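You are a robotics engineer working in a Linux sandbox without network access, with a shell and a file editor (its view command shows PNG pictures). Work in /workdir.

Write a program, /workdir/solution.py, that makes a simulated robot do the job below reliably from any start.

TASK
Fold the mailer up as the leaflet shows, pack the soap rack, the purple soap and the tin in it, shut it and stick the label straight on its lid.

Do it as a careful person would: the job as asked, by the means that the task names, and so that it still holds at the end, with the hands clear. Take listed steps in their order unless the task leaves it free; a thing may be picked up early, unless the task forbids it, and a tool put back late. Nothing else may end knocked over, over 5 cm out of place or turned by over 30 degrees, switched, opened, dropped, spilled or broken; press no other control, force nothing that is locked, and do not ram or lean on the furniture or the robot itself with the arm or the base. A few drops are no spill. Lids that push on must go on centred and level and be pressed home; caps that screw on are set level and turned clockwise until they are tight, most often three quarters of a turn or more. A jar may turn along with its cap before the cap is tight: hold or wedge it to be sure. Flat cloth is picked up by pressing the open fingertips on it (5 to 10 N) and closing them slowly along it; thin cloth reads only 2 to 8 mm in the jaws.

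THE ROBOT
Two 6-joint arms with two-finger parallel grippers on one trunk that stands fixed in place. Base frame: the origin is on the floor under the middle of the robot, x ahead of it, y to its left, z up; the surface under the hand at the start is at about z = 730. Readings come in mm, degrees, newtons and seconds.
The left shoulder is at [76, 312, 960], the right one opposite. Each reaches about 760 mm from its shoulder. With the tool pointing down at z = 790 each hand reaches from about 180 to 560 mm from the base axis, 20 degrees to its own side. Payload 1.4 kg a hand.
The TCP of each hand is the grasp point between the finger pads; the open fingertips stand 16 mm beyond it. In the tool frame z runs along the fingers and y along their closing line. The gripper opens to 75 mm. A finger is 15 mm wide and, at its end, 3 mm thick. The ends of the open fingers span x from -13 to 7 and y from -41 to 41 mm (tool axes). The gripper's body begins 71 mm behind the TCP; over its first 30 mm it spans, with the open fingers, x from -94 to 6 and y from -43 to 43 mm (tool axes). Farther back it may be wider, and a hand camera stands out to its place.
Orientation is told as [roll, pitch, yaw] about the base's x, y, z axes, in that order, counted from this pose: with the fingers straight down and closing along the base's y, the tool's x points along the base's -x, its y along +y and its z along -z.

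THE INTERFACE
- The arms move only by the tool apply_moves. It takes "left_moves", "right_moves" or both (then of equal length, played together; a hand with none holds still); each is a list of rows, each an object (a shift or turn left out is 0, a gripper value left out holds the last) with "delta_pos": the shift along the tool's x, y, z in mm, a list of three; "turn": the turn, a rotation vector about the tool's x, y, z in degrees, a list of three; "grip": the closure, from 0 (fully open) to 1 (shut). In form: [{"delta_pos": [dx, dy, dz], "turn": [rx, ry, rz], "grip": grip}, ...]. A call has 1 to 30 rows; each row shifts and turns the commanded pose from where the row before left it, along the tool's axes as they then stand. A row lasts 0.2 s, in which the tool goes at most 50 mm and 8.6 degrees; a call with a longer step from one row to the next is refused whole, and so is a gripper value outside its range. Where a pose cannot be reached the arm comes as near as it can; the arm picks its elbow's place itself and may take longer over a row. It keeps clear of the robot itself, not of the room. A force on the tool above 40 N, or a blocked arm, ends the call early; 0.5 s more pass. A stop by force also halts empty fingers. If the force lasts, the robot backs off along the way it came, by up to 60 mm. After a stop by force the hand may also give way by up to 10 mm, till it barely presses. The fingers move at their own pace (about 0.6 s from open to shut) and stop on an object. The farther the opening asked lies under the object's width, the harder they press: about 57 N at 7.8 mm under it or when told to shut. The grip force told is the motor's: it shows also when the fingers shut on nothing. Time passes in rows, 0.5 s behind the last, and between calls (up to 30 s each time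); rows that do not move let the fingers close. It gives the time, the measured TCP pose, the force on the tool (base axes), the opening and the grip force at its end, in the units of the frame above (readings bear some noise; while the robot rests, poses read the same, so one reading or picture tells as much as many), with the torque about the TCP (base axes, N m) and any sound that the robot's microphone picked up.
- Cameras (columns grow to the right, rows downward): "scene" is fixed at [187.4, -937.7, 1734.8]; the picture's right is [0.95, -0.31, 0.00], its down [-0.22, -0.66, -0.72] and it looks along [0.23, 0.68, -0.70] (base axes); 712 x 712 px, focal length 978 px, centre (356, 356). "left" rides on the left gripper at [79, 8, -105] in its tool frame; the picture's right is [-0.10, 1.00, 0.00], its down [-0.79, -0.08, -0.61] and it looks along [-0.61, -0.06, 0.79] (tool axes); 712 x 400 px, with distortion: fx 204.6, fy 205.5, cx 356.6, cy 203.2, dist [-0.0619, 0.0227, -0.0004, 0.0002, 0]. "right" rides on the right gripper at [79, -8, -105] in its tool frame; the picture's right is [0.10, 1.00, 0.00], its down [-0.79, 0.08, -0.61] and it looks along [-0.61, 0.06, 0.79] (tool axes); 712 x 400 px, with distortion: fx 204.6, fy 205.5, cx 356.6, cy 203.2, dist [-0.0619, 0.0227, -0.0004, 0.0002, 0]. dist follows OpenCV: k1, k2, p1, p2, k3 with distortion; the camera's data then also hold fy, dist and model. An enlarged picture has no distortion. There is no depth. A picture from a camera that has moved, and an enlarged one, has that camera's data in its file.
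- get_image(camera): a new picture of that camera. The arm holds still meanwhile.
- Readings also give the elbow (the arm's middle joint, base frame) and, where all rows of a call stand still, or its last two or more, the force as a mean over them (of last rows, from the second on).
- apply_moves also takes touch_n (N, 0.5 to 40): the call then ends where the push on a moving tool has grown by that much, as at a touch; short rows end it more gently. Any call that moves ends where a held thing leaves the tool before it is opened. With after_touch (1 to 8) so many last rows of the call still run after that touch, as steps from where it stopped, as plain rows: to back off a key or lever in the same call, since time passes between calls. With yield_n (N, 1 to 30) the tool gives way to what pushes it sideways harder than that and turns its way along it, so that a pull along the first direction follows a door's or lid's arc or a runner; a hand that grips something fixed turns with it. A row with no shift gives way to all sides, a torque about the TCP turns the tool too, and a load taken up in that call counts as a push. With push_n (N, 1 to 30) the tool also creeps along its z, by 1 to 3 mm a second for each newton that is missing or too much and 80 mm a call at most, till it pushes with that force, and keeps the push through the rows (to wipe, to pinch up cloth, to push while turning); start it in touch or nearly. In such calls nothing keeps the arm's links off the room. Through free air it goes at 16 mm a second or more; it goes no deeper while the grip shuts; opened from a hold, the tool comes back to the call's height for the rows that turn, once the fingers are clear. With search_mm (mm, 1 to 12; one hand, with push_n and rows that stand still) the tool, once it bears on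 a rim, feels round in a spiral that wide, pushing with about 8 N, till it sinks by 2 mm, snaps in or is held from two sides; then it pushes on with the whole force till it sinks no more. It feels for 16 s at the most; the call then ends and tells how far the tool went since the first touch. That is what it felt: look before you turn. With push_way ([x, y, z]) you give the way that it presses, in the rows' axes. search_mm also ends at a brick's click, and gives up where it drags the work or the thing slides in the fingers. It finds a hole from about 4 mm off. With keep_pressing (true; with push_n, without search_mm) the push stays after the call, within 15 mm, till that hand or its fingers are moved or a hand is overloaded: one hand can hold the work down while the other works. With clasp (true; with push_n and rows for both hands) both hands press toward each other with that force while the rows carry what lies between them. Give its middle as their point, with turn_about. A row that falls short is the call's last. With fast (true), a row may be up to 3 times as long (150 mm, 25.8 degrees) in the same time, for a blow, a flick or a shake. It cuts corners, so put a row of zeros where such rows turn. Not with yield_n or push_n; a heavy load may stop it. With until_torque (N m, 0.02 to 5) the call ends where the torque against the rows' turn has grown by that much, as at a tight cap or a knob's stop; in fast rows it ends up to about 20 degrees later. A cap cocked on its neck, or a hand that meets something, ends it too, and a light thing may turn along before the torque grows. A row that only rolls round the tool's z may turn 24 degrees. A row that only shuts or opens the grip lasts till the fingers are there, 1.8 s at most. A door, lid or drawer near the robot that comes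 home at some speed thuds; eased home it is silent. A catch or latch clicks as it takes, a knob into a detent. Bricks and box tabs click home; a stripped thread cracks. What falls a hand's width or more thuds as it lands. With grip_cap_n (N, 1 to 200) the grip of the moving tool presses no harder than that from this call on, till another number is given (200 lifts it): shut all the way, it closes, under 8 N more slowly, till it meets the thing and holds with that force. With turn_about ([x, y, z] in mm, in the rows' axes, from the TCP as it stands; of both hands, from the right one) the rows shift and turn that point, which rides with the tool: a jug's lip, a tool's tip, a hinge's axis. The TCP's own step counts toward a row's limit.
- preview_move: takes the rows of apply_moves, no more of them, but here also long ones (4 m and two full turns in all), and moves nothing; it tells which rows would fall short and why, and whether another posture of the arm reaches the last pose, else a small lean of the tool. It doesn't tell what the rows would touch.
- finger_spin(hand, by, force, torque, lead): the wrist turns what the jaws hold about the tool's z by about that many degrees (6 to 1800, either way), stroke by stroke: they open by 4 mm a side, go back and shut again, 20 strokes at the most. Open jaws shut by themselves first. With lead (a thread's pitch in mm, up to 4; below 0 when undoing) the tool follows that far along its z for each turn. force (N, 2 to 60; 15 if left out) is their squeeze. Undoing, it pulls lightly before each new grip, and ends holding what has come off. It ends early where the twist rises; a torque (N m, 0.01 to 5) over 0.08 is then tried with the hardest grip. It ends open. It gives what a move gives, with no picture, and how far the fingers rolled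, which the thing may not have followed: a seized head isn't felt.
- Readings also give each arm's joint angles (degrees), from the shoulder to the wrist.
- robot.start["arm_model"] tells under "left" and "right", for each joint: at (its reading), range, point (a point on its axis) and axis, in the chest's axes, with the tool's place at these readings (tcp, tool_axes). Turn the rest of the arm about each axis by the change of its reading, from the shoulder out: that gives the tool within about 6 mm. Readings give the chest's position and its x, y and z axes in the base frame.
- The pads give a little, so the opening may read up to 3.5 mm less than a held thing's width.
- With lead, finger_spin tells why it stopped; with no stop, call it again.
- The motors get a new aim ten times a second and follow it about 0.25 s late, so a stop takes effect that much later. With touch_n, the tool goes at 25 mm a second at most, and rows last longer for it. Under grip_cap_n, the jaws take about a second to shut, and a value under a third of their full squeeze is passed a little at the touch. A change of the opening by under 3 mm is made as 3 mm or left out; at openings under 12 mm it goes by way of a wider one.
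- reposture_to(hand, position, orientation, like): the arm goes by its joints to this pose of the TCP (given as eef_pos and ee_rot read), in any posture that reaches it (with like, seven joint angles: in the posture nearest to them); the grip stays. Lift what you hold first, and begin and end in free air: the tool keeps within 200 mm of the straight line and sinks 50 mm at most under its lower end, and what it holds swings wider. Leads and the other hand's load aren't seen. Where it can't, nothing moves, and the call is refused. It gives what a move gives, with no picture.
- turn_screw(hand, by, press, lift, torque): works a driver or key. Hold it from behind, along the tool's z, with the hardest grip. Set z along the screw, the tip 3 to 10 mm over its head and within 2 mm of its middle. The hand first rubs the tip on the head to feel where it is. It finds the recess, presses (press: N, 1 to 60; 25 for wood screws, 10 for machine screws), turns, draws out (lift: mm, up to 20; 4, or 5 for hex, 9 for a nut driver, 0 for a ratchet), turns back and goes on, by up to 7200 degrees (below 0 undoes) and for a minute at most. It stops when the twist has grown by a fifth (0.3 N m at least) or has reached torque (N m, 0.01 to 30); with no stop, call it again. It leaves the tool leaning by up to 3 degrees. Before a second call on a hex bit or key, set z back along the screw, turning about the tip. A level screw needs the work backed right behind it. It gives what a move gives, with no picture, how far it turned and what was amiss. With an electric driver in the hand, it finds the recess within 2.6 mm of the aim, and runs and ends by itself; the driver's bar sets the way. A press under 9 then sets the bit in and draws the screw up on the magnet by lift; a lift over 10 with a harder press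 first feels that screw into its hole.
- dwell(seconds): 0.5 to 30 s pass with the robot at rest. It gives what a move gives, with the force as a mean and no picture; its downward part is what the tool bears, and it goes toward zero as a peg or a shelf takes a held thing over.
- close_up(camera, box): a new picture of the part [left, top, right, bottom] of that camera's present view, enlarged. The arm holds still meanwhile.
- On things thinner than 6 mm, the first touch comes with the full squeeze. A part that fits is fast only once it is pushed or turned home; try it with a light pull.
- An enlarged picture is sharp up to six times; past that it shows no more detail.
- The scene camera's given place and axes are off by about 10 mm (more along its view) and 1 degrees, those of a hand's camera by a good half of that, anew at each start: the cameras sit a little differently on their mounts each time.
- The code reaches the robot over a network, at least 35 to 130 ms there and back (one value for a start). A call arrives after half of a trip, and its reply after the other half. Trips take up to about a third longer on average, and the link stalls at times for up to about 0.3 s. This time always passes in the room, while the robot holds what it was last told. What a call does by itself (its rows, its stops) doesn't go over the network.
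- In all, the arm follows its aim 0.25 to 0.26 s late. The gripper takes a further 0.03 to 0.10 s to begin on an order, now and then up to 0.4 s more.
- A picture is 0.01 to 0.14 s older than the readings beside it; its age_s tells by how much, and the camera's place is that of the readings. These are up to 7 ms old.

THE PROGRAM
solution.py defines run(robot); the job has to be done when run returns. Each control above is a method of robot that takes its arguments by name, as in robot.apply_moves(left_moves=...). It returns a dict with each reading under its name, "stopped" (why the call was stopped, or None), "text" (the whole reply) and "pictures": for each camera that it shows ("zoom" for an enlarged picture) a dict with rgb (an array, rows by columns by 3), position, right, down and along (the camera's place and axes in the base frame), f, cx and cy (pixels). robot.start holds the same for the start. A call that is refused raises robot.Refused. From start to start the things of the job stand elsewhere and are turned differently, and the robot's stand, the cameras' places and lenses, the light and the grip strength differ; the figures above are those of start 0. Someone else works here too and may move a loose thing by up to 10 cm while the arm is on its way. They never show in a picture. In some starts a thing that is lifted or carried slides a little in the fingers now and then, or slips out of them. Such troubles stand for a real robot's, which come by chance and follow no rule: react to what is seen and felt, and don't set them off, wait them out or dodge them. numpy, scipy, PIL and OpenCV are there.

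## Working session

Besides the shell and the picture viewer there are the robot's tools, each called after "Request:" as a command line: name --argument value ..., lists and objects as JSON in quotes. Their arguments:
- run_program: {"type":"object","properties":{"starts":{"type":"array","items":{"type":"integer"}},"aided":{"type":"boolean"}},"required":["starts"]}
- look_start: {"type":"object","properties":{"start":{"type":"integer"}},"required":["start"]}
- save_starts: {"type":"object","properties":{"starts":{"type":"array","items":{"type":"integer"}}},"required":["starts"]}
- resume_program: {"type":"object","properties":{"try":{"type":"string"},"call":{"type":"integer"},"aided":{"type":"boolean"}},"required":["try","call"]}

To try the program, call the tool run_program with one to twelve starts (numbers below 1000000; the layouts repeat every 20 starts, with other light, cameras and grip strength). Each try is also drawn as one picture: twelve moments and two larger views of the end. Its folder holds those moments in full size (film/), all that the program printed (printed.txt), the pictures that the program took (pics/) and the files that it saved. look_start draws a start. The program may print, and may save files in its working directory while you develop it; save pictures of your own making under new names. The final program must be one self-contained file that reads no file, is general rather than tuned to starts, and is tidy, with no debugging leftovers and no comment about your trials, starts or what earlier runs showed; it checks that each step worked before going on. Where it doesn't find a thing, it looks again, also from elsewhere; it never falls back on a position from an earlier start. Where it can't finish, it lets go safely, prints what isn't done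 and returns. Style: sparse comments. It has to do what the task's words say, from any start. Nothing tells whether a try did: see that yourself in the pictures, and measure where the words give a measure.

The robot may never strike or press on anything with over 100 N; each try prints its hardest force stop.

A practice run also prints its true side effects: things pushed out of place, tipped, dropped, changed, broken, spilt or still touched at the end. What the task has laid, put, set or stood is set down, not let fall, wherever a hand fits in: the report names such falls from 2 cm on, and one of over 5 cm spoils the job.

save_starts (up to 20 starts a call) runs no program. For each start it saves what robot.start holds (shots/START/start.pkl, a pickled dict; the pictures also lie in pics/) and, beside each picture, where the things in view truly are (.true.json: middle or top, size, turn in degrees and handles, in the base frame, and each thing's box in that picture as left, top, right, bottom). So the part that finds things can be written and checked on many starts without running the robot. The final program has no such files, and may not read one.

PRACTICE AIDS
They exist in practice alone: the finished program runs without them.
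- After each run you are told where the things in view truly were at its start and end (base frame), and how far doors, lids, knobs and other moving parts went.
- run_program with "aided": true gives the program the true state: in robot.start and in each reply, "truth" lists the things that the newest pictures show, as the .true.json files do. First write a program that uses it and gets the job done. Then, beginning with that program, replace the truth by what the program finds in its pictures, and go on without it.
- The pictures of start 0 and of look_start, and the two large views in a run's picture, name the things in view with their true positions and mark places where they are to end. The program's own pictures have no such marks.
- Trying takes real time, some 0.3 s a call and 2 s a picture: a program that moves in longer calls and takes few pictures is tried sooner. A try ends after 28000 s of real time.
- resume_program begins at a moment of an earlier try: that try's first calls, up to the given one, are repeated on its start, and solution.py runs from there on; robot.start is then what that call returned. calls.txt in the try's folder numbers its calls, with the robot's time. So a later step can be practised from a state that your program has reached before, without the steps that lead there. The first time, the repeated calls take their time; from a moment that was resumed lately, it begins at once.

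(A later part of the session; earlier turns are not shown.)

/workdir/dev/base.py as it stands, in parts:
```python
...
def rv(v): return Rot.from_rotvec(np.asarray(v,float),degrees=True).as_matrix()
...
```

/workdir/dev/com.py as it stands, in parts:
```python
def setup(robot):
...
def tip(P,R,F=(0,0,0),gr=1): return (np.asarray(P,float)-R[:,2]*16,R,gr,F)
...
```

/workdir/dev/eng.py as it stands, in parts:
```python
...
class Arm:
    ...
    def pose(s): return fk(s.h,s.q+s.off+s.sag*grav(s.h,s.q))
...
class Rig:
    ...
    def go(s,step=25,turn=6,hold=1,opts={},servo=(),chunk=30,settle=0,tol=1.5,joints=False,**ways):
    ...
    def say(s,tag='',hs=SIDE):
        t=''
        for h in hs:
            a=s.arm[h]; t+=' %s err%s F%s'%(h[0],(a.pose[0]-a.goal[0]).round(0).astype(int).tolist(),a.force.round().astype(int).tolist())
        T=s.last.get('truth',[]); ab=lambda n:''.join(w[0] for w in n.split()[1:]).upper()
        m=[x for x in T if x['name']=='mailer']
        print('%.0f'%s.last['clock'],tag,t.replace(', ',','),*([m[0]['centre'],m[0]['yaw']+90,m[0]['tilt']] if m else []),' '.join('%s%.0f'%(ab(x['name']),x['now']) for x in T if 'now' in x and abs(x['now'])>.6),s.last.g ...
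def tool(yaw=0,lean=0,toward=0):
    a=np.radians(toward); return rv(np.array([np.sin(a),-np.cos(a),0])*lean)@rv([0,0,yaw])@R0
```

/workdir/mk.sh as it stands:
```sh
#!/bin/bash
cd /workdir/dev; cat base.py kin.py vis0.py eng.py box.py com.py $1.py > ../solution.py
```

```bash
cd /workdir; cat dev/base.py dev/kin.py dev/eng.py dev/box.py dev/com.py
```

```text
import numpy as np, cv2, json, pickle, time
from scipy.spatial.transform import Rotation as Rot
R0=np.diag([-1.,1,-1])
def rv(v): return Rot.from_rotvec(np.asarray(v,float),degrees=True).as_matrix()
def logr(R): return Rot.from_matrix(R).as_rotvec(degrees=True)
def Rof(rpy): return Rot.from_euler('xyz',rpy,degrees=True).as_matrix()@R0
def rpy(R): return Rot.from_matrix(R@R0).as_euler('xyz',degrees=True)
class Bot:
    def __init__(s,robot):
        s.r=robot; s.last=robot.start
        s.cmd={h:s.read(h) for h in('left','right')}
    def read(s,h): return np.array(s.last[h+'_eef_pos'],float),Rof(s.last[h+'_ee_rot'])
    def rows(s,h,way,step=40,turn=8):
        p,R=s.cmd[h]; out=[]
        for w in way:
            p1,R1=np.array(w[0],float),w[1]
            v=logr(R.T@R1); n=max(1,int(np.ceil(max(np.linalg.norm(p1-p)/step,np.linalg.norm(v)/turn))))
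            d=(p1-p)/n
            for i in range(n):
                row={'delta_pos':(R.T@d).tolist(),'turn':(v/n).tolist()}
                if len(w)>2: row['grip']=w[2]
                out.append(row); p=p+d; R=R@rv(v/n)
        s.cmd[h]=(p,R); return out
    def go(s,h,way,step=40,turn=8,**k):
        rows=s.rows(h,way,step,turn)
        for i in range(0,len(rows),30):
            s.last=s.r.apply_moves(**{h+'_moves':rows[i:i+30]},**k)
            if s.last['stopped']: print('STOP',s.last['stopped']); break
        p,R=s.read(h); pc,Rc=s.cmd[h]
        print(h,'cmd',pc.round(1),'off',(p-pc).round(1),logr(R@Rc.T).round(1),'F',s.last[h+'_ft_force'],'q',s.last[h+'_joint angles'])
        return s.last
SIDE={'left':1,'right':-1}
LIM=np.array([[-148,173],[-88,118],[2,175],[-88,88],[2,178],[-118,118]],float)
FORE,KINK=np.hypot(245,60),np.degrees(np.arctan2(60,245))
W45,W5T,TOFF=74.1,166.2,44.0
def fk(h,q,frames=False):
    s=SIDE[h]; R=rv([0,0,-s*q[0]]); p=np.array([60.,300*s,960]); F=[(p,R[:,2]*-s)]
    p=p+R@[20,0,0]; F.append((p,R[:,1])); R=R@rv([0,q[1],0])
    p=p+R@[0,0,264]; F.append((p,R[:,1])); R=R@rv([0,q[2],0])
    p=p+R@[-60,0,245]; F.append((p,R[:,1])); R=R@rv([0,q[3],0])
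    p=p+R@[0,0,W45]; F.append((p,-s*R[:,0])); R=R@rv([-s*(q[4]-90),0,0])
    F.append((p,-s*R[:,2])); R=R@rv([0,0,-s*q[5]])
    p=p+R@[TOFF,0,W5T]
    return (p,R,F) if frames else (p,R)
def ik(h,p,R):
    s=SIDE[h]; w=p-R@[TOFF,0,W5T]-[60,300*s,960]
    psi=np.degrees(np.arctan2(w[1],w[0])); M=rv([0,0,-psi])@R; z=M[:,2]
    b=np.degrees(np.arctan2(z[0],z[2]))%360; a5=np.degrees(np.arcsin(np.clip(-z[1],-1,1)))
    N=(rv([0,b,0])@rv([a5,0,0])).T@M; a6=np.degrees(np.arctan2(N[1,0],N[0,0]))
    r=np.hypot(w[0],w[1])-20-W45*np.sin(np.radians(b)); u=w[2]-W45*np.cos(np.radians(b)); d=np.hypot(r,u)
    c=(d*d-264**2-FORE**2)/(2*264*FORE); e=np.arccos(np.clip(c,-1,1))
    q2=np.degrees(np.arctan2(r,u)-np.arctan2(FORE*np.sin(e),264+FORE*np.cos(e))); q3=np.degrees(e)+KINK
    q=np.array([-s*psi,q2,q3,b-q2-q3,90-s*a5,-s*a6])
    margin=min((q-LIM[:,0]).min(),(LIM[:,1]-q).min(),264+FORE-d)
    return q,margin
def grav(h,q):
    p,R,F=fk(h,q,True); o=[f[0] for f in F]
    M=[(1,1.24,(o[1]+o[2])/2),(2,.85,(o[2]+o[3])/2),(3,.46,o[3]*.3+o[4]*.7),(4,.35,o[4]+R[:,2]*20),(5,.55,p+R@[-40,0,-95])]
    return np.array([sum(np.cross(c-o[j],[0,0,-9.81*m])@F[j][1] for k,m,c in M if k>=j)/1000 for j in range(6)])
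def jac(h,q):
    p,R,F=fk(h,q,True)
    return np.array([np.r_[np.cross(a,p-o)/1000,a] for o,a in F]).T
STIFF=np.array([80,80,80,10,10,10.])
class Arm:
    def __init__(s,h,st):
        s.h=h; s.off=np.zeros(6); s.sag=np.array([0,.06,.12,.6,.4,0]); s.dir=np.zeros(6); s.grip=0.
        s.update(st); s.sync()
    def update(s,st):
        s.read=(np.array(st[s.h+'_eef_pos'],float),Rof(st[s.h+'_ee_rot'])); s.q=ik(s.h,*s.read)[0]
        s.width=st[s.h+'_width']; s.force=np.array(st[s.h+'_ft_force'])
    @property
    def pose(s): return fk(s.h,s.q+s.off+s.sag*grav(s.h,s.q))
    def motor(s,p,R):
        q,m=ik(s.h,p,R); return q-s.off-s.sag*grav(s.h,q),m
    def rows(s,path):
        prev=s.aim; out=[]; warned=False
        for p,R,grip,F in path:
            q,m=s.motor(p,R); g=grav(s.h,q); J=jac(s.h,q)
            q=q+np.degrees((J[:3].T@F+J[3:].T@np.cross(R[:,2]*.016,F))/STIFF)+s.bias
            s.dir=np.clip(s.dir+(q-prev)/.06,-1,1); prev=q
            qc=q+s.dir*np.array([.25,.155*abs(g[1]),.95,.95,.75,.77])-np.array([0,.013,.1,0,.7,0])*g
            qc=np.clip(qc,LIM[:,0]+.3,LIM[:,1]-.3); qc[2]=max(qc[2],KINK+5)
            if m<0 and not warned: warned=True; print('UNREACH',s.h,p.round(),q.round(),round(m,1))
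            pc,Rc=fk(s.h,qc); p0,R0_=s.cmd; d=R0_.T@(pc-p0); v=logr(R0_.T@Rc)
            k=min(1,49/max(np.linalg.norm(d),1e-9),8.5/max(np.linalg.norm(v),1e-9)); d*=k; v*=k
            out.append({'delta_pos':d.tolist(),'turn':v.tolist(),'grip':float(grip)}); s.cmd=(p0+R0_@d,R0_@rv(v))
            s.goal=(p,R); s.grip=grip; s.push=F
        s.aim=prev
        return out
    def path(s,way,step=25,turn=6,joints=False):
        p,R=s.goal; g=s.grip; F=s.push; out=[]
        for w in way:
            p1,R1=np.array(w[0],float),w[1]; g=w[2] if len(w)>2 else g; F1=np.array(w[3],float) if len(w)>3 else np.zeros(3)
            v=logr(R.T@R1); n=max(1,int(np.ceil(max(np.linalg.norm(p1-p)/step,np.linalg.norm(v)/turn,np.linalg.norm(F1-F)/4)-1e-6)))
            if joints:
                q0,q1=ik(s.h,p,R)[0],ik(s.h,p1,R1)[0]; T=[fk(s.h,q0+(q1-q0)*i/20) for i in range(21)]
                n=1+int(20*max(max(np.linalg.norm(b[0]-a[0])/step,np.linalg.norm(logr(a[1].T@b[1]))/turn) for a,b in zip(T,T[1:])))
                out+=[(*fk(s.h,q0+(q1-q0)*i/n),g,F1) for i in range(1,n+1)]
            else: out+=[(p+(p1-p)*i/n,R@rv(v*i/n),g,F+(F1-F)*i/n) for i in range(1,n+1)]
            p,R,F=p1,R1,F1
        return out
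    def sync(s):
        s.cmd=s.read; s.goal=s.pose; s.aim=s.q.copy(); s.bias=np.zeros(6); s.push=np.zeros(3); s.dir=np.zeros(6)
    def error(s):
        (p,R),(pg,Rg)=s.pose,s.goal
        return max(np.linalg.norm(p-pg),np.linalg.norm(logr(R@Rg.T)))
    def correct(s,gain=.8):
        cap=np.array([4,4,3,12,12,8.]); s.bias=np.clip(s.bias+gain*(s.motor(*s.goal)[0]-s.q),-cap,cap)
class Rig:
    def __init__(s,robot):
        s.r=robot; s.last=robot.start; s.arm={h:Arm(h,robot.start) for h in SIDE}; s.log=[]
    def play(s,P,opts):
        s.last=s.r.apply_moves(**{h+'_moves':s.arm[h].rows(p) for h,p in P.items()},**opts)
        for a in s.arm.values(): a.update(s.last)
        why=s.last['stopped']
        if why:
            print('STOP',why[:60])
            for a in s.arm.values(): a.cmd=a.read
        return why
    def go(s,step=25,turn=6,hold=1,opts={},servo=(),chunk=30,settle=0,tol=1.5,joints=False,**ways):
        for h in ways:
            if h not in servo: s.arm[h].bias=np.zeros(6)
        P={h:s.arm[h].path(w,step,turn,joints) for h,w in ways.items()}; n=max(map(len,P.values()))+hold
        P={h:p+[p[-1]]*(n-len(p)) for h,p in P.items()}; i=0; stops=0
        while i<n+settle:
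            part={h:p[i:i+chunk] or p[-1:] for h,p in P.items()}; why=s.play(part,opts)
            if why:
                stops+=1
                if 'held' not in why or stops>3:
                    for a in s.arm.values(): a.sync()
                    return False
                for h,a in s.arm.items(): P.setdefault(h,[(*a.goal,a.grip,a.push)]*n)
                if i<n: i+=int(np.argmin(sum(np.array([np.linalg.norm(w[0]-s.arm[h].pose[0]) for w in p]) for h,p in part.items())))
                continue
            i=min(i+chunk,n) if i<n else i+1
            if i>=n and all(s.arm[h].error()<tol for h in servo): break
            for h in servo: s.arm[h].correct()
        return True
    def say(s,tag='',hs=SIDE):
        t=''
        for h in hs:
            a=s.arm[h]; t+=' %s err%s F%s'%(h[0],(a.pose[0]-a.goal[0]).round(0).astype(int).tolist(),a.force.round().astype(int).tolist())
        T=s.last.get('truth',[]); ab=lambda n:''.join(w[0] for w in n.split()[1:]).upper()
        m=[x for x in T if x['name']=='mailer']
        print('%.0f'%s.last['clock'],tag,t.replace(', ',','),*([m[0]['centre'],m[0]['yaw']+90,m[0]['tilt']] if m else []),' '.join('%s%.0f'%(ab(x['name']),x['now']) for x in T if 'now' in x and abs(x['now'])>.6),s.last.get('sound',''))
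def tool(yaw=0,lean=0,toward=0):
    a=np.radians(toward); return rv(np.array([np.sin(a),-np.cos(a),0])*lean)@rv([0,0,yaw])@R0
def _panels():
    sym=lambda h:[*h,*[(x,-y) for x,y in h[::-1]]]
    P={'base':(None,None,None,sym([(-45.5,83.2),(45.5,83.2)])),
       'FW':('base',(-45.5,0),(0,1),sym([(-114.3,80),(-45.5,80)])),
       'BW':('base',(45.5,0),(0,-1),sym([(45.5,80),(114.5,80)])),
       'L':('BW',(114.5,0),(0,-1),sym([(114.5,72),(202.5,72)])),
       'TF':('L',(202.5,0),(0,-1),sym([(202.5,67.3),(244,67.3),(252,65.6),(259,61),(264,54),(265.7,45.3)]))}
    ear=[(49.3,80),(49.3,116.5),(53.5,120.8),(97,120.8),(112,95),(112.6,80)]
    for n,s in (('L',1),('R',-1)):
        for k,par,y,poly in (('FE','FW',80,[(-x,y) for x,y in ear]),('BE','BW',80,ear),
            ('OW','base',83.2,[(-47,83.2),(-47,152.3),(47,152.3),(47,83.2)]),
            ('WT',n+'OW',152.3,[(-42.8,152.3),(-42.8,159),(42.8,159),(42.8,152.3)]),
            ('IW',n+'WT',159,[(-42.8,159),(-40,225),(-10,225),(-8,228.5),(8,228.5),(10,225),(40,225),(42.8,159)]),
            ('LW','L',72,[(117.7,72),(119,84),(122.3,93),(127,102),(138.6,116.5),(154.5,131.3),(175,131.3),(195.5,72)])):
            P[n+k]=(par,(0,s*y),(s,0),[(a,s*b) for a,b in poly])
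    return P
PANELS=_panels()
def frames(ang,R=np.eye(3),p=np.zeros(3)):
    F={}
    for n,(par,o,ax,_) in PANELS.items():
        if par is None: F[n]=(R,p+R[:,2]*1.4); continue
        Rp,pp=F[par]; M=rv(np.array([*ax,0.])*ang.get(n,0)); o=np.array([*o,0.])
        F[n]=(Rp@M,pp+Rp@(o-M@o))
    return F
def at(F,n,x,y,z=0): return F[n][1]+F[n][0]@np.array([x,y,z],float)
FSEC=np.array([(15.5,-4,2.2),(5,-14.5,4.5),(-12,-31,8),(-22,-41,12),(-31,-50,15.5),(-44,-70,21.5),(-51,-95,25),(-66,-95,27)])[::-1]
FINGER=np.array([(x,s*np.interp(z,FSEC[:,0],FSEC[:,2]),z-16) for z in np.arange(15.5,-66,-1.5) for s in (-1,1)
    for x in np.linspace(np.interp(z,FSEC[:,0],FSEC[:,1]),7.5,6)])
def against(F,n,x,y,R,side=-1,also=()):
    """Fingertip point at which the closed fingers just touch face `side` of panel n, tip over (x, y)."""
    Rn=F[n][0]; Q=FINGER@R.T@Rn+[x,y,0]; ins=np.zeros(len(Q),bool)
    for k in (n,*also):
        poly=np.array(PANELS[k][3],'f4'); ins|=[cv2.pointPolygonTest(poly,(float(a),float(b)),False)>=0 for a,b in Q[:,:2]]
    return at(F,n,x,y,side*(1.4+max(0,(-side*Q[ins,2]).max(initial=0))))
def pinch(F,n,x,y,head,flip=1):
    """TCP pose that holds panel n by its faces at (x, y), the fingers pointing along `head` in the flat blank."""
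    z=np.array([np.cos(np.radians(head)),np.sin(np.radians(head)),0]); v=np.array([0,0,flip*1.])
    return at(F,n,x,y),F[n][0]@np.c_[np.cross(v,z),v,z]
def setup(robot):
    g=Rig(robot); L,Rr=g.arm['left'],g.arm['right']
    L.off=np.array([-0.28,-0.5,0.08,-0.31,-0.18,0.04]); Rr.off=np.array([0.55,-1.09,0.51,-1.26,1.86,0.91])
    for a in (L,Rr):
        a.grip=round(1-a.width/75,2)
        if robot.start['clock']>1:
            g.last=robot.reposture_to(hand=a.h,position=a.read[0].tolist(),orientation=rpy(a.read[1]).tolist()); a.update(g.last)
        a.sync()
    def B(x,y,z):
        m=g.last['truth'][0]; return np.array([*m['centre'][:2],730])+rv([0,0,m['yaw']+90])@[x,y,z]
    return g,L,Rr,B
def tip(P,R,F=(0,0,0),gr=1): return (np.asarray(P,float)-R[:,2]*16,R,gr,F)
def drag(g,B,x):
    T=tool(0,8,0); a,b=B(62,185,0),B(62,-185,0)
    g.go(left=[tip(a+[0,0,80],T),tip(a+[0,0,15],T)],right=[tip(b+[0,0,80],T),tip(b+[0,0,15],T)])
    g.go(step=4,left=[tip(a,T)],right=[tip(b,T)])
    a[0]=b[0]=x+45
    g.go(step=10,left=[tip(a,T)],right=[tip(b,T)]); g.say('drag')
    g.go(left=[tip(a+[5,0,50],T)],right=[tip(b+[5,0,50],T)])
def ang(g,n): return ([x['now'] for x in g.last['truth'] if x['name']=='mailer '+n]+[np.nan])[0]
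def pose(g):
    m=g.last['truth'][0]; return rv([0,0,m['yaw']+90]),np.array([*m['centre'][:2],730.])
def up(z): return np.array([0,0,z],float)
NAMES={'front wall':'FW','back wall':'BW','lid':'L','tuck flap':'TF'}
NAMES.update({a+' '+b:A+B_ for a,A in (('left','L'),('right','R')) for b,B_ in (('front ear','FE'),('back ear','BE'),('outer wall','OW'),('wall top','WT'),('inner wall','IW'),('lid wing','LW'))})
ANG={}
def true(g):
    T={x['name']:x for x in g.last['truth']}; X=np.zeros(3); Y=np.zeros(3)
    for n,x in T.items():
        if 'now' in x: ANG[NAMES.get(n[7:],n)]=x['now']
    for n,v,k in (('front wall',Y,1),('back wall',Y,-1),('left outer wall',X,1),('right outer wall',X,-1)):
        if 'mailer '+n in T: v+=k*np.array(T['mailer '+n]['axis'])
    m=T['mailer']; R=rv([0,0,m['yaw']+90])
    if m['tilt']>1 and X.any() and Y.any():
        X/=np.linalg.norm(X); Y/=np.linalg.norm(Y); u,_,v=np.linalg.svd(np.c_[X,Y,np.cross(X,Y)]); R=u@v
    return dict(ANG),R,np.array(m['centre'])-R[:,2]*1.2
def local(F,n,a):
    p,R=a.pose; return ((p-F[n][1])@F[n][0]).round(1),(F[n][0].T@R[:,2]).round(2)
```

```bash
cd /workdir; for e in e18 e19 e21 e22 e23 e24; do echo "#### $e"; cat dev/$e.py; done; echo; cat dev/ld.py; cat dev/vis0.py
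```

```text
#### e18
def run(robot):
    g,L,Rr,B=setup(robot); EDGE=273
    drag(g,B,EDGE+40)
    Ry,O=pose(g); TR=tool(90,10,180); BE=8
    W=B(-98,-25,2.8); piv=np.array([EDGE,0,730.])
    def tipped(a): return tip(piv+rv([0,-a,0])@(W-piv),TR)
    M=rv([0,-14,0]); F=frames({'LLW':0},M@Ry,piv+M@(O-piv)); G=at(F,'LLW',160,104); TL=pinch(frames({'LLW':26},M@Ry),'LLW',0,0,-90-BE,-1)[1]; out=-TL[:,2]*[1,1,0]/.88
    g.go(right=[tip(W+up(50),TR),tip(W+up(10),TR)],left=[(G+out*75+up(50),TL,0),(G+out*75+up(10),TL,0)])
    for a in (0,10,20,25):
        g.go(step=4,right=[tipped(a)]); g.say(a); print(at(frames(*true(g)),'LLW',160,104).round()-G.round())
        if at(frames(*true(g)),'LLW',160,104)[2]>G[2]-8: break
    robot.get_image(camera='scene')
    g.go(step=10,left=[(G+up(10),TL,0)])
    g.go(hold=4,left=[(G+up(10),TL,1)]); g.say('pinch'); print(L.width)
    g.go(right=[tip(W+up(60),TR)]); g.say('free')
    loc=local(frames(*true(g)),'LLW',L); print(loc); wx,wy=loc[0][:2]; he=np.degrees(np.arctan2(loc[1][1],loc[1][0]))
    if L.width<1: return
    def holdL(F,gr=1): return (*pinch(F,'LLW',wx,wy,he,-1),gr)
    def holdR(F,gr=1,back=0): p,R=pinch(F,'FW',-102,-55,40,1); return (p-R[:,2]*back,R,gr)
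    M=rv([0,0,30])@rv([0,38,0])@rv([15,0,0]); A={'LLW':25}
    P=np.array([490,80,870])-at(frames(A,M,np.zeros(3)),'LLW',wx,wy); F=frames(A,M,P)
    g.go(right=[tip(W+[30,-120,130],TR),(np.array([330,-330,1020]),holdR(F)[1],0)])
    g.go(step=12,turn=4,left=[(L.goal[0]+[30,0,40],rv([0,15,0])@L.goal[1],1),holdL(F)]); g.say('air')
    Ft=frames(*true(g)); print('sag',((at(Ft,'FW',-102,-55)-at(F,'FW',-102,-55))@M).round())
    robot.get_image(camera='scene')
#### e19
def run(robot):
    g,L,Rr,B=setup(robot); L.grip=1
    wx,wy,he=160,107,-96
    def holdL(F,gr=1,back=0): p,R=pinch(F,'LLW',wx,wy,he,-1); return (p-R[:,2]*back,R,gr)
    def holdR(F,gr=1,back=0): p,R=pinch(F,'FW',-102,-55,40,1); return (p-R[:,2]*back,R,gr)
    M=rv([0,0,25])@rv([0,30,0])@rv([17,0,0]); A={'LLW':4,'FW':8}
    P=np.array([530,45,860])-at(frames(A,M,np.zeros(3)),'LLW',wx,wy); F=frames(A,M,P)
    p,R,_=holdR(F,0,70)
    g.go(joints=True,right=[(p+[0,-60,0],R,0)])
    g.go(step=12,turn=4,left=[(L.goal[0]+[30,0,40],rv([0,12,0])@L.goal[1],1),holdL(F)]); g.say('air')
    Ft=frames(*true(g)); print('sag',((at(Ft,'FW',-102,-55)-at(F,'FW',-102,-55))@M).round())
    g.go(right=[holdR(F,0,70)]); robot.get_image(camera='right')
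    g.go(step=10,right=[holdR(F,0)]); g.go(hold=4,right=[holdR(F)]); g.say('FW pinch'); print(Rr.width,local(frames(*true(g)),'FW',Rr),local(frames(*true(g)),'LLW',L))
    robot.get_image(camera='scene')
    g.go(hold=3,left=[holdL(F,0)]); p,R,_=holdL(F,0,70); g.go(left=[(p,R,0),(p+[-60,120,120],rv([-20,0,0])@R,0)]); g.say('L out')
    Hg=np.array([400-45.5,-70,731.4])
    def FW(th,z=0,yaw=0):
        M=rv([0,0,yaw]); return holdR(frames({'FW':th},M,Hg+up(z-1.4)+M@[45.5,0,0]))
    g.go(step=15,turn=4,right=[FW(42,170,5)]); g.say('over')
    g.go(step=10,turn=4,right=[FW(48,100),FW(55,40),FW(62,0)]); g.say('down')
    for th in (90,120,88):
        g.go(step=8,turn=3,servo=['right'],settle=3,right=[FW(x) for x in np.linspace(g.th if hasattr(g,'th') else 62,th,5)[1:]]); g.th=th; g.say(th,['right'])
    print(Rr.width,local(frames(*true(g)),'FW',Rr))
    g.go(hold=4,right=[(*FW(88)[:2],.4)]); g.say('rest',[])
    robot.get_image(camera='right'); robot.get_image(camera='scene')
#### e21
def run(robot):
    g,L,Rr,B=setup(robot)
    def hold(th,gr=1,back=0): p,R=pinch(frames({'FW':th},Ry,O),'FW',-104,-30,25,-1); return (p-R[:,2]*back,R,gr)
    def arc(a,b): g.go(step=10,turn=4,servo=['right'],settle=2,right=[hold(x) for x in np.linspace(a,b,int(abs(a-b)/8)+2)[1:]])
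    Ry,O=pose(g); a=ang(g,'front wall')
    g.go(right=[(Rr.goal[0]+up(50),Rr.goal[1],.4)]); g.go(joints=True,right=[hold(a,.4,70)])
    for th,t,b in ((40,6,70),(135,6,88),(145,6,95),(45,10,80),(145,1,90)):
        Ry,O=pose(g); a=ang(g,'front wall')
        g.go(right=[hold(a,.4,40)]); g.go(right=[hold(a,.4)]); g.go(hold=3,right=[hold(a)])
        Ry,O=rv([0,0,-22]),np.array([400 if th>90 else 430,-90,730.]); g.go(step=10,right=[hold(a)])
        arc(a,th)
        if t: g.last=robot.dwell(seconds=t)
        m=ang(g,'front wall'); arc(th,b); g.go(hold=3,right=[hold(b,.3)]); g.go(right=[hold(b,.3,45)]); r=ang(g,'front wall')
        g.last=robot.dwell(seconds=10); print(th,t,'max',m,'rest',r,ang(g,'front wall'))
#### e22
def run(robot):
    g,L,Rr,B=setup(robot)
    def hR(F,gr=1,back=0): p,R=pinch(F,'FW',-100,15,25,-1); return (p-R[:,2]*back,R,gr)
    def hL(F,gr=1,back=0): p,R=pinch(F,'LLW',160,103,-100,-1); return (p-R[:,2]*back,R,gr)
    def conf(b,cx=385,cy=-70,yaw=12,pit=20,wend=-8):
        I=lambda xs,ys:np.interp(b,xs,ys)
        A={'BW':b,'FW':I((80,135),(85,58)),'L':I((90,140),(0,-18)),'LLW':I((0,90,142),(22,8,wend))}
        M=rv([0,0,yaw])@rv([0,I((20,135),(0,pit)),0]); return frames(A,M,np.array([cx+45.5,cy,730+I((0,50),(45,25))])-M@[45.5,0,0])
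    F=frames(*true(g))
    g.go(right=[hR(F,.4,45)]); g.go(right=[hR(F,.4)]); g.go(hold=3,right=[hR(F)])
    F=conf(0); g.go(step=12,turn=4,right=[(Rr.goal[0]+up(30),Rr.goal[1],1),hR(F)]); g.say('up')
    p,R,_=hL(F,0,75); d=up(-12); g.go(joints=True,left=[(p+up(40),R,0)])
    print('sag',(at(frames(*true(g)),'LLW',160,103)-at(F,'LLW',160,103)).round())
    g.go(step=10,left=[(p+[0,0,-25],R,0),(hL(F)[0]+d,R,0)]); g.go(hold=4,left=[(hL(F)[0]+d,R,1)]); g.go(left=[hL(F)]); g.say('pinch')
    def loc(): F=frames(*true(g)); print('   ',*local(F,'LLW',L),*local(F,'FW',Rr))
    loc()
    def arc(a,b):
        Fs=[conf(x) for x in np.linspace(a,b,int(abs(a-b)/6)+2)[1:]]
        g.go(step=15,turn=7,hold=0,chunk=3,settle=3,servo=SIDE,left=[hL(F) for F in Fs],right=[hR(F) for F in Fs]); g.say(b)
    arc(0,60); arc(60,110); loc(); arc(110,142); loc(); robot.get_image(camera='scene'); robot.dwell(seconds=5); arc(142,85); loc()
    F=conf(85); g.go(hold=3,left=[hL(F,0)]); g.go(left=[hL(F,0,70)]); g.say('rest')
    robot.get_image(camera='scene')
#### e23
def run(robot):
    g,L,Rr,B=setup(robot); Rr.grip=1
    def hR(F,gr=1,back=0,y=-52,ga=45): p,R=pinch(F,'FW',-100,y,ga,-1); return (p-R[:,2]*back,R,gr)
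    g.go(left=[(L.goal[0]+[0,60,40],L.goal[1],1)])
    F=frames({'FW':82},np.eye(3),np.array([400,-70,730.])); g.go(step=10,turn=4,right=[hR(F,y=17,ga=25)]); g.go(hold=3,right=[hR(F,.4,y=17,ga=25)]); g.say('down',[])
    F=frames(*true(g)); g.go(step=15,right=[hR(F,.4,25,y=17,ga=25),hR(F,.4,10),hR(F,.4)]); g.go(hold=3,right=[hR(F)])
    Ry,O=np.eye(3),np.array([400,-70,730.]); F=frames({'FW':88},Ry,O); g.go(step=8,right=[hR(F),(*hR(F),(0,0,-10))]); g.say('held')
    T=tool(90,48,-90); Ry,O=pose(g)
    for n,w in (('LFE','FW'),('LBE','BW')):
        s=1 if n=='LBE' else -1; A=true(g)[0]
        def P(e,r=30,dz=0): F=frames({w:A[w],n:e},Ry,O); return tip(at(F,n,s*(45.5+33),80+r,-4)+up(dz),T)
        g.go(joints=True,left=[tip(P(-25)[0]+T[:,2]*16+[0,70,30],T)]); g.go(left=[P(-25)])
        for a,b in ((-25,60),(60,100),(100,140)):
            g.go(step=8,hold=0,chunk=3,settle=2,servo=['left'],left=[P(e) for e in np.linspace(a,b,int((b-a)/12)+1)[1:]]); g.say(n+str(b))
        robot.dwell(seconds=4); robot.get_image(camera='scene')
        g.go(step=10,left=[P(120),P(100),P(80),tip(P(80)[0]+T[:,2]*16+[0,60,20],T)]); g.say('rest',[])
#### e24
def wall_pose(Ry,O,s,Y,z,w,lam,mu,X=0):
    """inner fingertip at (Y,z), jaws w apart"""
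    R=Ry@rv([0,-mu,0])@tool(0,lam,-90*s); P=O+Ry@[X,s*Y,z]+R[:,1]*s*w/2
    return tip(P,R,gr=1-w/75)
def run(robot):
    g,L,Rr,B=setup(robot); Rr.grip=1; L.grip=1
    Ry,O=pose(g); R0_=Rr.goal; g.go(right=[(*R0_,1,(0,0,-10))])
    T=tool(72,35,-90); Ry,O=pose(g)
    for n,w in (('LBE','BW'),):
        s=1 if n=='LBE' else -1; A={'BW':76}
        def P(e,r=34): F=frames({w:A[w],n:e},Ry,O); return tip(at(F,n,s*(45.5+15),80+r,-4),T)
        g.go(left=[tip(P(-25)[0]+T[:,2]*16+[0,70,40],T)]); g.go(left=[P(-25)])
        for a,b in ((-25,30),(30,60),(60,100),(100,145)):
            g.go(step=8,hold=0,chunk=3,settle=2,servo=['left'],left=[P(e) for e in np.linspace(a,b,int((b-a)/12)+1)[1:]]); g.say(n+str(b),['left'])
        robot.dwell(seconds=4); robot.get_image(camera='scene')
        g.go(step=10,left=[P(120),P(100),P(80),tip(P(80)[0]+T[:,2]*16+[0,50,50],T)]); g.say('rest',[])
    p,R=Rr.goal; piv=B(0,-228,0); M=rv(Ry@[12,0,0]); U=(piv+M@(p-piv),M@R,1)
    W=lambda *a,**k:wall_pose(Ry,O,1,*a,**k)
    g.go(left=[W(200,150,0,40,0),W(260,130,0,55,0)]); g.go(step=10,right=[U],left=[W(260,60,0,55,0)]); g.say('roll',[])
    g.go(step=10,left=[W(200,48,0,58,0)])
    g.go(step=8,right=[(p,R,1),(p,R,1,(0,0,-10))],left=[W(190,58,0,58,0)]); g.say('on')
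    for k in ((165,80,0,58,0),(125,105,0,58,5),(85,112,10,55,10),(60,105,40,48,15),(45,78,49,35,22),(48,60,42,25,25),(53,48,33,15,25),(65,33,20,5,25),(72,28,12,0,25),(80,28,0,0,25)):
        g.go(step=8,turn=4,hold=0,chunk=3,settle=1,servo=['left'],left=[W(*k)]); g.say(k[:2],['left'])
    print(L.width); robot.get_image(camera='scene')

import sys
for f in ('base','kin','vis0','eng','com','col'): exec(open('/workdir/dev/%s.py'%f).read())
np.set_printoptions(suppress=True,linewidth=200,precision=1)
def chk(h,p,R,w=0):
    q,m=ik(h,p,R); S,k=spheres(h,q,w); sel=k>=2
    body=(S[sel,0]-RAD[k[sel]]).min()
    F=finger_pts(w,8)@R.T+p; pl=np.array([(x,y,z) for x in(-96,8) for y in(-43,43) for z in(-62,-85)])@R.T+p
    A=np.r_[F,pl]; over=A[:,0]>271; tz=A[over,2].min() if over.any() else 999
    s2=(k>=2)&(k!=6)&(k!=7)&(k!=8); tz2=(S[s2,2]-RAD[k[s2]]).min()
    return round(float(m),1),round(body),round(float(tz-730),1),round(tz2-730),q.round()
exec(open('/workdir/dev/box.py').read())
def hand_pts(h,p,R,w):
    q,m=ik(h,p,R); S,k=spheres(h,q,w); sel=(k>=1)&(k!=6)&(k!=7)&(k!=8)
    pl=np.array([(x,y,z) for x in np.linspace(-96,8,11) for y in np.linspace(-43,43,9) for z in(-62,-85)])
    A=np.r_[finger_pts(w,4),pl]@R.T+p
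    return np.r_[A,S[sel]],np.r_[np.zeros(len(A)),RAD[k[sel]]]
def pdist(P,poly):
    poly=np.array(poly,float); a=poly; b=np.roll(poly,-1,0); d=b-a
    t=np.clip(((P[:,None,:2]-a)*d).sum(2)/(d*d).sum(1),0,1); e=np.linalg.norm(P[:,None,:2]-a-t[...,None]*d,axis=2).min(1)
    x,y=P[:,0:1],P[:,1:2]; ins=((((a[:,1]>y)!=(b[:,1]>y))&(x<a[:,0]+(y-a[:,1])*d[:,0]/np.where(d[:,1]==0,1e-9,d[:,1]))).sum(1)%2)==1
    return ins,e
def clear(h,p,R,w,F,lim=12):
    P,r=hand_pts(h,p,R,w); out={}
    for n,(Rn,pn) in F.items():
        if w>0 and abs((p-pn)@Rn[:,2])<1.5 and abs(R[:,1]@Rn[:,2])>.99: continue
        Q=(P-pn)@Rn; ins,e=pdist(Q,PANELS[n][3]); dz=np.abs(Q[:,2])-1.4
        d=np.where(ins,dz,np.hypot(e,np.maximum(dz,0)))-r; m=d.min()
        near=ins&(np.abs(Q[:,2])<2.5+r)
        if m<0 and near.any():
            m=-min((Q[ins,2]+r[ins]).max()+1.4,(-Q[ins,2]+r[ins]).max()+1.4,(e+r)[near].max())
        if m<lim: out[n]=round(float(m))
    return out
def draw(name,scenes,size=330,span=520,ctr=(390,-55,810)):
    rows=[]
    for F,hands in scenes:
        ims=[]
        for U in (np.array([[0,-1,0],[-1,0,0]]),np.array([[0,-1,0],[0,0,-1]]),np.array([[1,0,0],[0,0,-1]])):
            im=np.full((size,size,3),255,'u1'); pr=lambda X:(((np.array(X,float)-ctr)@U.T)*size/span+size/2).round().astype(int)
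            if U[1,2]: y=int(pr([0,0,730])[1]); cv2.line(im,(0,y),(size,y),(150,150,150))
            for (h,p,R,w) in hands:
                P,r=hand_pts(h,p,R,w); c=(255,150,150) if h=='left' else (150,150,255)
                for u,rr in zip(pr(P),r): cv2.circle(im,tuple(map(int,u)),int(rr*size/span),c,1)
            for n in F: cv2.polylines(im,[pr([at(F,n,x,y) for x,y in PANELS[n][3]])],True,(0,70,120),1)
            cv2.rectangle(im,(0,0),(size-1,size-1),(0,0,0)); ims.append(im)
        rows.append(np.hstack(ims))
    cv2.imwrite('/workdir/v/'+name+'.png',np.vstack(rows))
def rep(tag,F,*hands,lim=8):
    t=str(tag)
    for h,p,R,w in hands:
        c=chk(h,p,R,w); t+=' | %s m%.0f x%d z%.0f,%d %s'%(h[0],c[0],c[1],c[2],c[3],' '.join('%s%d'%kv for kv in clear(h,p,R,w,F,lim).items()))
    if len(hands)==2:
        hs=sorted(hands,key=lambda x:x[0]); t+=' | gap %.0f'%gap(ik(*hs[0][:3])[0],ik(*hs[1][:3])[0],hs[0][3],hs[1][3])[0]
    print(t)
def H(h,P,R,w=0): return (h,np.asarray(P,float)-R[:,2]*16,R,w)
from scipy.optimize import least_squares
from scipy.ndimage import map_coordinates
HALF=[(-114.3,10.5),(-114.3,80),(-112.6,80),(-112,95),(-97,120.8),(-53.5,120.8),(-49.3,116.5),(-49.3,80),(-47,84),(-47,151.8),(-42.8,151.8),(-40,225),(-10,225),(-8,228.5),(8,228.5),(10,225),(40,225),(42.8,151.8),(47,151.8),(47,84),(49.3,80),(49.3,116.5),(53.5,120.8),(97,120.8),(112,95),(112.6,80),(114.5,80),(114.5,72),(117.7,72),(119,84),(122.3,93),(127,102),(138.6,116.5),(154.5,131.3),(175,131.3),(195.5,72),(203,72),(203,67.3),(244,67.3),(252,65.6),(259,61),(264,54),(265.7,45.3)]
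OUT=np.array(HALF+[(x,-y) for x,y in HALF[::-1]],float)
def outline(step=5):
    P=[];N=[]
    for a,b in zip(OUT,np.roll(OUT,-1,0)):
        L=np.linalg.norm(b-a)
        if L<7.5 or (abs(a[0]+114.3)<.1 and a[1]*b[1]<0): continue
        t=(b-a)/L; n=max(1,int((L-4)/step))
        for s in (np.arange(n)+.5)/n*(L-4)+2:
            p=a+t*s
            if 46<abs(p[0])<50 and abs(p[1])<124: continue
            P.append(p); N.append([-t[1],t[0]])
    return np.array(P),np.array(N)
class Cam:
    def __init__(s,c):
        s.c=c; s.p=np.array(c['position'],float); M=np.array([c['right'],c['down'],c['along']],float).T
        u,_,v=np.linalg.svd(M); s.R=u@v; s.rgb=c['rgb']
    def proj(s,W,p=None,R=None):
        c=s.c; d=(W-(s.p if p is None else p))@(s.R if R is None else R); z=np.maximum(d[...,2],1e-3); x=d[...,0]/z; y=d[...,1]/z
        if 'dist' in c:
            k1,k2,p1,p2,k3=c['dist']; r=x*x+y*y; g=1+r*(k1+r*(k2+r*k3))
            x,y=x*g+2*p1*x*y+p2*(r+2*x*x),y*g+p1*(r+2*y*y)+2*p2*x*y
        return np.stack([c['cx']+c['f']*x-.5,c['cy']+c.get('fy',c['f'])*y-.5],-1)
def tan(rgb):
    f=cv2.GaussianBlur(rgb.astype('f4'),(0,0),.7)
    return np.log((f[...,0]+8)/(f[...,2]+8)),f.mean(2)
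def edges(cam,F,uv,nrm,rng):
    t,g=F; s=np.arange(-rng-2,rng+2.01,.5); S=uv[:,None]+nrm[:,None]*s[None,:,None]
    v=map_coordinates(t,[S[...,1],S[...,0]],order=1,cval=np.nan); lum=map_coordinates(g,[S[...,1],S[...,0]],order=1,cval=0)
    d=np.nan_to_num(v[:,:-4]-v[:,4:]); sc=s[2:-2]
    i=np.argmax((d*(1-.3*np.abs(sc)/rng))[:,1:-1],1)+1; k=np.arange(len(uv))
    a,b,c=d[k,i-1],d[k,i],d[k,i+1]; off=sc[i]+.25*np.clip((a-c)/np.minimum(a-2*b+c,-1e-6),-2,2)
    ok=(b>.08)&(lum[k,np.minimum(i+8,len(s)-1)]>.35*lum[k,np.maximum(i-4,0)])
    return off,ok
def fitcam(cam,P,zs=(30,16,8,4,3,2)):
    X,N=outline(); c,s=np.cos(P[2]),np.sin(P[2]); M=np.array([[c,s,0],[-s,c,0]])
    W=X@M+[P[0],P[1],732.7]; NW=N@M; F=tan(cam.rgb); x=np.zeros(6)
    pose=lambda x:(cam.p+x[:3],rv(x[3:])@cam.R)
    for rng in zs:
        p,R=pose(x); W[:,2]=np.where(((p-W)*NW).sum(1)>0,730.3,732.7)
        uv=cam.proj(W,p,R); T=cam.proj(W+np.cross(NW,[0,0,1]),p,R)-uv; n=np.c_[T[:,1],-T[:,0]]; n/=np.linalg.norm(n,axis=1)[:,None]
        n*=np.sign(((cam.proj(W+NW,p,R)-uv)*n).sum(1))[:,None]
        off,ok=edges(cam,F,uv,n,rng); tg=uv+n*off[:,None]
        r=least_squares(lambda x:np.r_[((cam.proj(W[ok],*pose(x))-tg[ok])*n[ok]).sum(1),x[:3]/10,x[3:]/3],x,loss='cauchy',f_scale=rng/5); x=r.x
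    return pose(x),r.fun[:-6],cam.proj(W,*pose(x)),ok
```

```bash
cd /workdir; cat runs/028_start1/printed.txt; tail -30 runs/028_start1/calls.txt | cut -c1-200; ls runs/028_start1 runs/028_start1/*/ | head -60
```

```text
LBE30  l err[1,2,-1] F[4,3,-2] [409.0, -69.0, 732.0] -1.0 1 LBE14 RFE-1 FW87 LFE83 LLW2 RBE-1 
LBE60  l err[-1,-1,0] F[-5,2,1] [409.0, -69.0, 733.0] -1.0 1 LBE53 RFE-1 FW87 LFE83 LLW2 RBE-1 
LBE100  l err[0,2,-1] F[0,5,-3] [411.0, -70.0, 733.0] -2.0 2 LBE94 LFE83 RFE-1 FW88 LLW2 BW85 
LBE145  l err[0,-1,1] F[5,-2,-2] [412.0, -72.0, 731.0] -3.0 0 LBE134 RFE-1 LFE83 FW86 BW67 LLW2 L-3 
rest  [412.0, -72.0, 732.0] -3.0 0 RFE-1 FW86 LBE78 LFE83 LLW2 RBE-1 
roll  [408.0, -77.0, 766.0] -1.0 14 RFE-1 FW77 ROW3 RWT3 RBE-1 BW67 LFE83 
on  l err[2,1,0] F[6,2,-4] r err[-2,-1,-2] F[3,0,15] [409.0, -69.0, 732.0] -1.0 0 LIW7 RFE-1 FW86 LWT8 LOW23 RBE-1 BW67 RWT1 LBE78 
(165, 80)  l err[1,0,1] F[7,3,-3] [409.0, -70.0, 732.0] -1.0 0 LIW8 RFE-1 FW86 LWT9 LOW39 LBE78 LFE83 RBE-1 LLW2 
(125, 105)  l err[0,0,0] F[-2,2,-3] [409.0, -70.0, 732.0] -1.0 0 LIW6 RFE-1 LWT7 FW86 LOW64 LLW2 LBE78 LFE85 RBE-1 
(85, 112)  l err[0,-1,1] F[7,0,-2] [409.0, -70.0, 732.0] -1.0 0 LIW6 LWT7 RFE-1 FW86 LOW85 LLW2 LBE87 LFE89 RBE-1 
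(60, 105)  l err[0,-2,3] F[-4,4,4] [409.0, -70.0, 731.0] -1.0 0 LIW13 LWT21 RFE-1 FW86 LOW90 LBE90 LFE90 LLW2 RBE-1 
(45, 78)  l err[3,0,-4] F[2,0,4] [409.0, -70.0, 732.0] -1.0 0 LWT80 LIW12 LOW88 LBE88 RFE-1 LFE89 FW86 LLW2 BW67 
(48, 60)  l err[1,-1,0] F[6,-4,-1] [409.0, -70.0, 732.0] -1.0 0 LWT98 LIW18 LOW88 LFE89 LBE89 RFE-1 FW86 BW67 LLW2 
(53, 48)  l err[2,1,0] F[-5,4,3] [409.0, -70.0, 731.0] -1.0 0 LWT98 LIW41 LOW89 LFE89 LBE89 RFE-1 FW86 BW67 LLW2 
(65, 33)  l err[3,-2,8] F[-5,6,9] [409.0, -70.0, 731.0] -1.0 0 LWT100 LOW90 LIW60 LFE90 LBE90 RFE-1 FW86 ROW1 BW67 LLW2 
(72, 28)  l err[3,-5,11] F[-1,4,20] [409.0, -70.0, 731.0] -1.0 0 LWT100 LIW61 LOW90 LFE89 LBE89 RFE-1 FW86 ROW1 BW67 LLW2 
(80, 28)  l err[4,-5,11] F[-2,1,23] [409.0, -70.0, 731.0] -1.0 0 LWT99 LIW62 LOW90 LFE89 LBE89 RFE-1 FW86 ROW1 BW67 LLW2 
18.6
283 640.8 s get_image
284 644.4 s apply_moves
285 648.4 s apply_moves
286 650.6 s apply_moves
287 652.8 s apply_moves
288 655.1 s apply_moves
289 656.3 s apply_moves
290 657.2 s apply_moves
291 658.0 s apply_moves
292 659.2 s apply_moves
293 660.3 s apply_moves
294 661.1 s apply_moves
295 662.2 s apply_moves
296 663.2 s apply_moves
297 664.3 s apply_moves
298 665.1 s apply_moves
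299 666.2 s apply_moves
300 667.0 s apply_moves
301 667.8 s apply_moves
302 668.9 s apply_moves
303 669.7 s apply_moves
304 671.3 s apply_moves
305 672.1 s apply_moves
306 673.3 s apply_moves
307 674.1 s apply_moves
308 675.5 s apply_moves
309 676.3 s apply_moves
310 677.0 s apply_moves
311 677.8 s apply_moves
312 677.8 s get_image
runs/028_start1:
calls.txt
film
film.png
pics
printed.txt
solution.py

runs/028_start1/film/:
00_578s.png
01_578s.png
02_612s.png
03_612s.png
04_641s.png
05_641s.png
06_676s.png
07_676s.png
08_678s.png
09_678s.png
10_678s.png
11_678s.png

runs/028_start1/pics/:
332_scene.json
332_scene.png
362_scene.json
362_scene.png
```

View /workdir/start0/pics/000_scene.png

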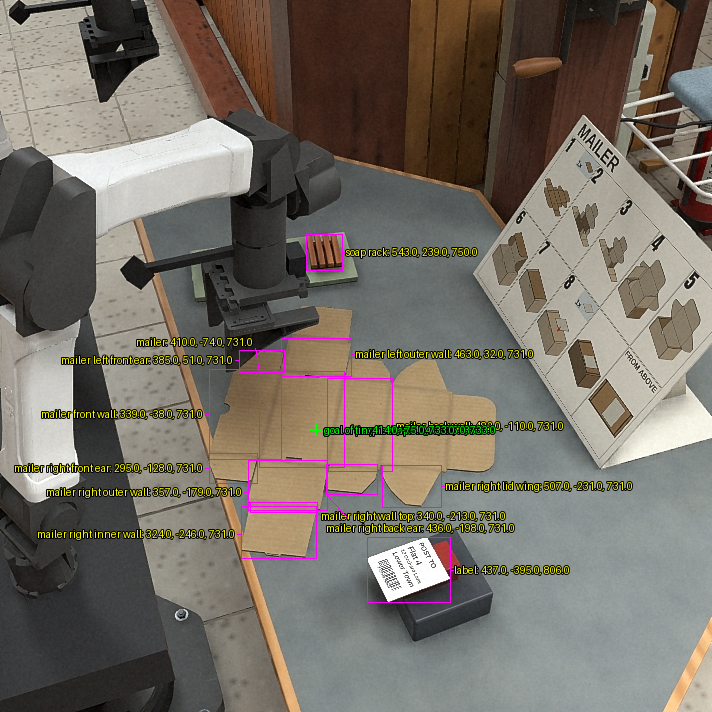

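```bash
cd /workdir; cat > dev/e25.py <<'EOF'
def wall_pose(Ry,O,s,Y,z,w,lam,mu,X=0):
    """inner fingertip at (Y,z), jaws w apart"""
    R=Ry@rv([0,-mu,0])@tool(0,lam,-90*s); P=O+Ry@[X,s*Y,z]+R[:,1]*s*w/2
    return tip(P,R,gr=1-w/75)
def run(robot):
    g,L,Rr,B=setup(robot); Rr.grip=1
    Ry,O=pose(g); g.go(right=[(*Rr.goal,1,(0,0,-10))]); g.say('start'); print(L.width,(L.pose[0]+L.pose[1][:,2]*16-O)@Ry)
    W=lambda *a,**k:wall_pose(Ry,O,1,*a,**k)
    for k in ((48,45,42,12,22),(46,28,44,6,20),(46,16,46,2,20),(58,15,32,0,20),(66,15,22,0,20),(73,16,13,0,20),(80,17,0,0,20)):
        g.go(step=6,turn=4,hold=2,left=[W(*k)]); g.say(k[:2],['left']); print('   w',L.width,g.last['left_gripper_force'])
    robot.get_image(camera='left')
    g.go(hold=3,left=[W(64,17,32,0,20)]); g.say('open',[])
    g.go(left=[W(64,110,32,0,20)]); g.say('out',[])
    robot.get_image(camera='scene'); print(g.last['text'][-300:])
EOF
./mk.sh e25
```

```text
(no output)
```

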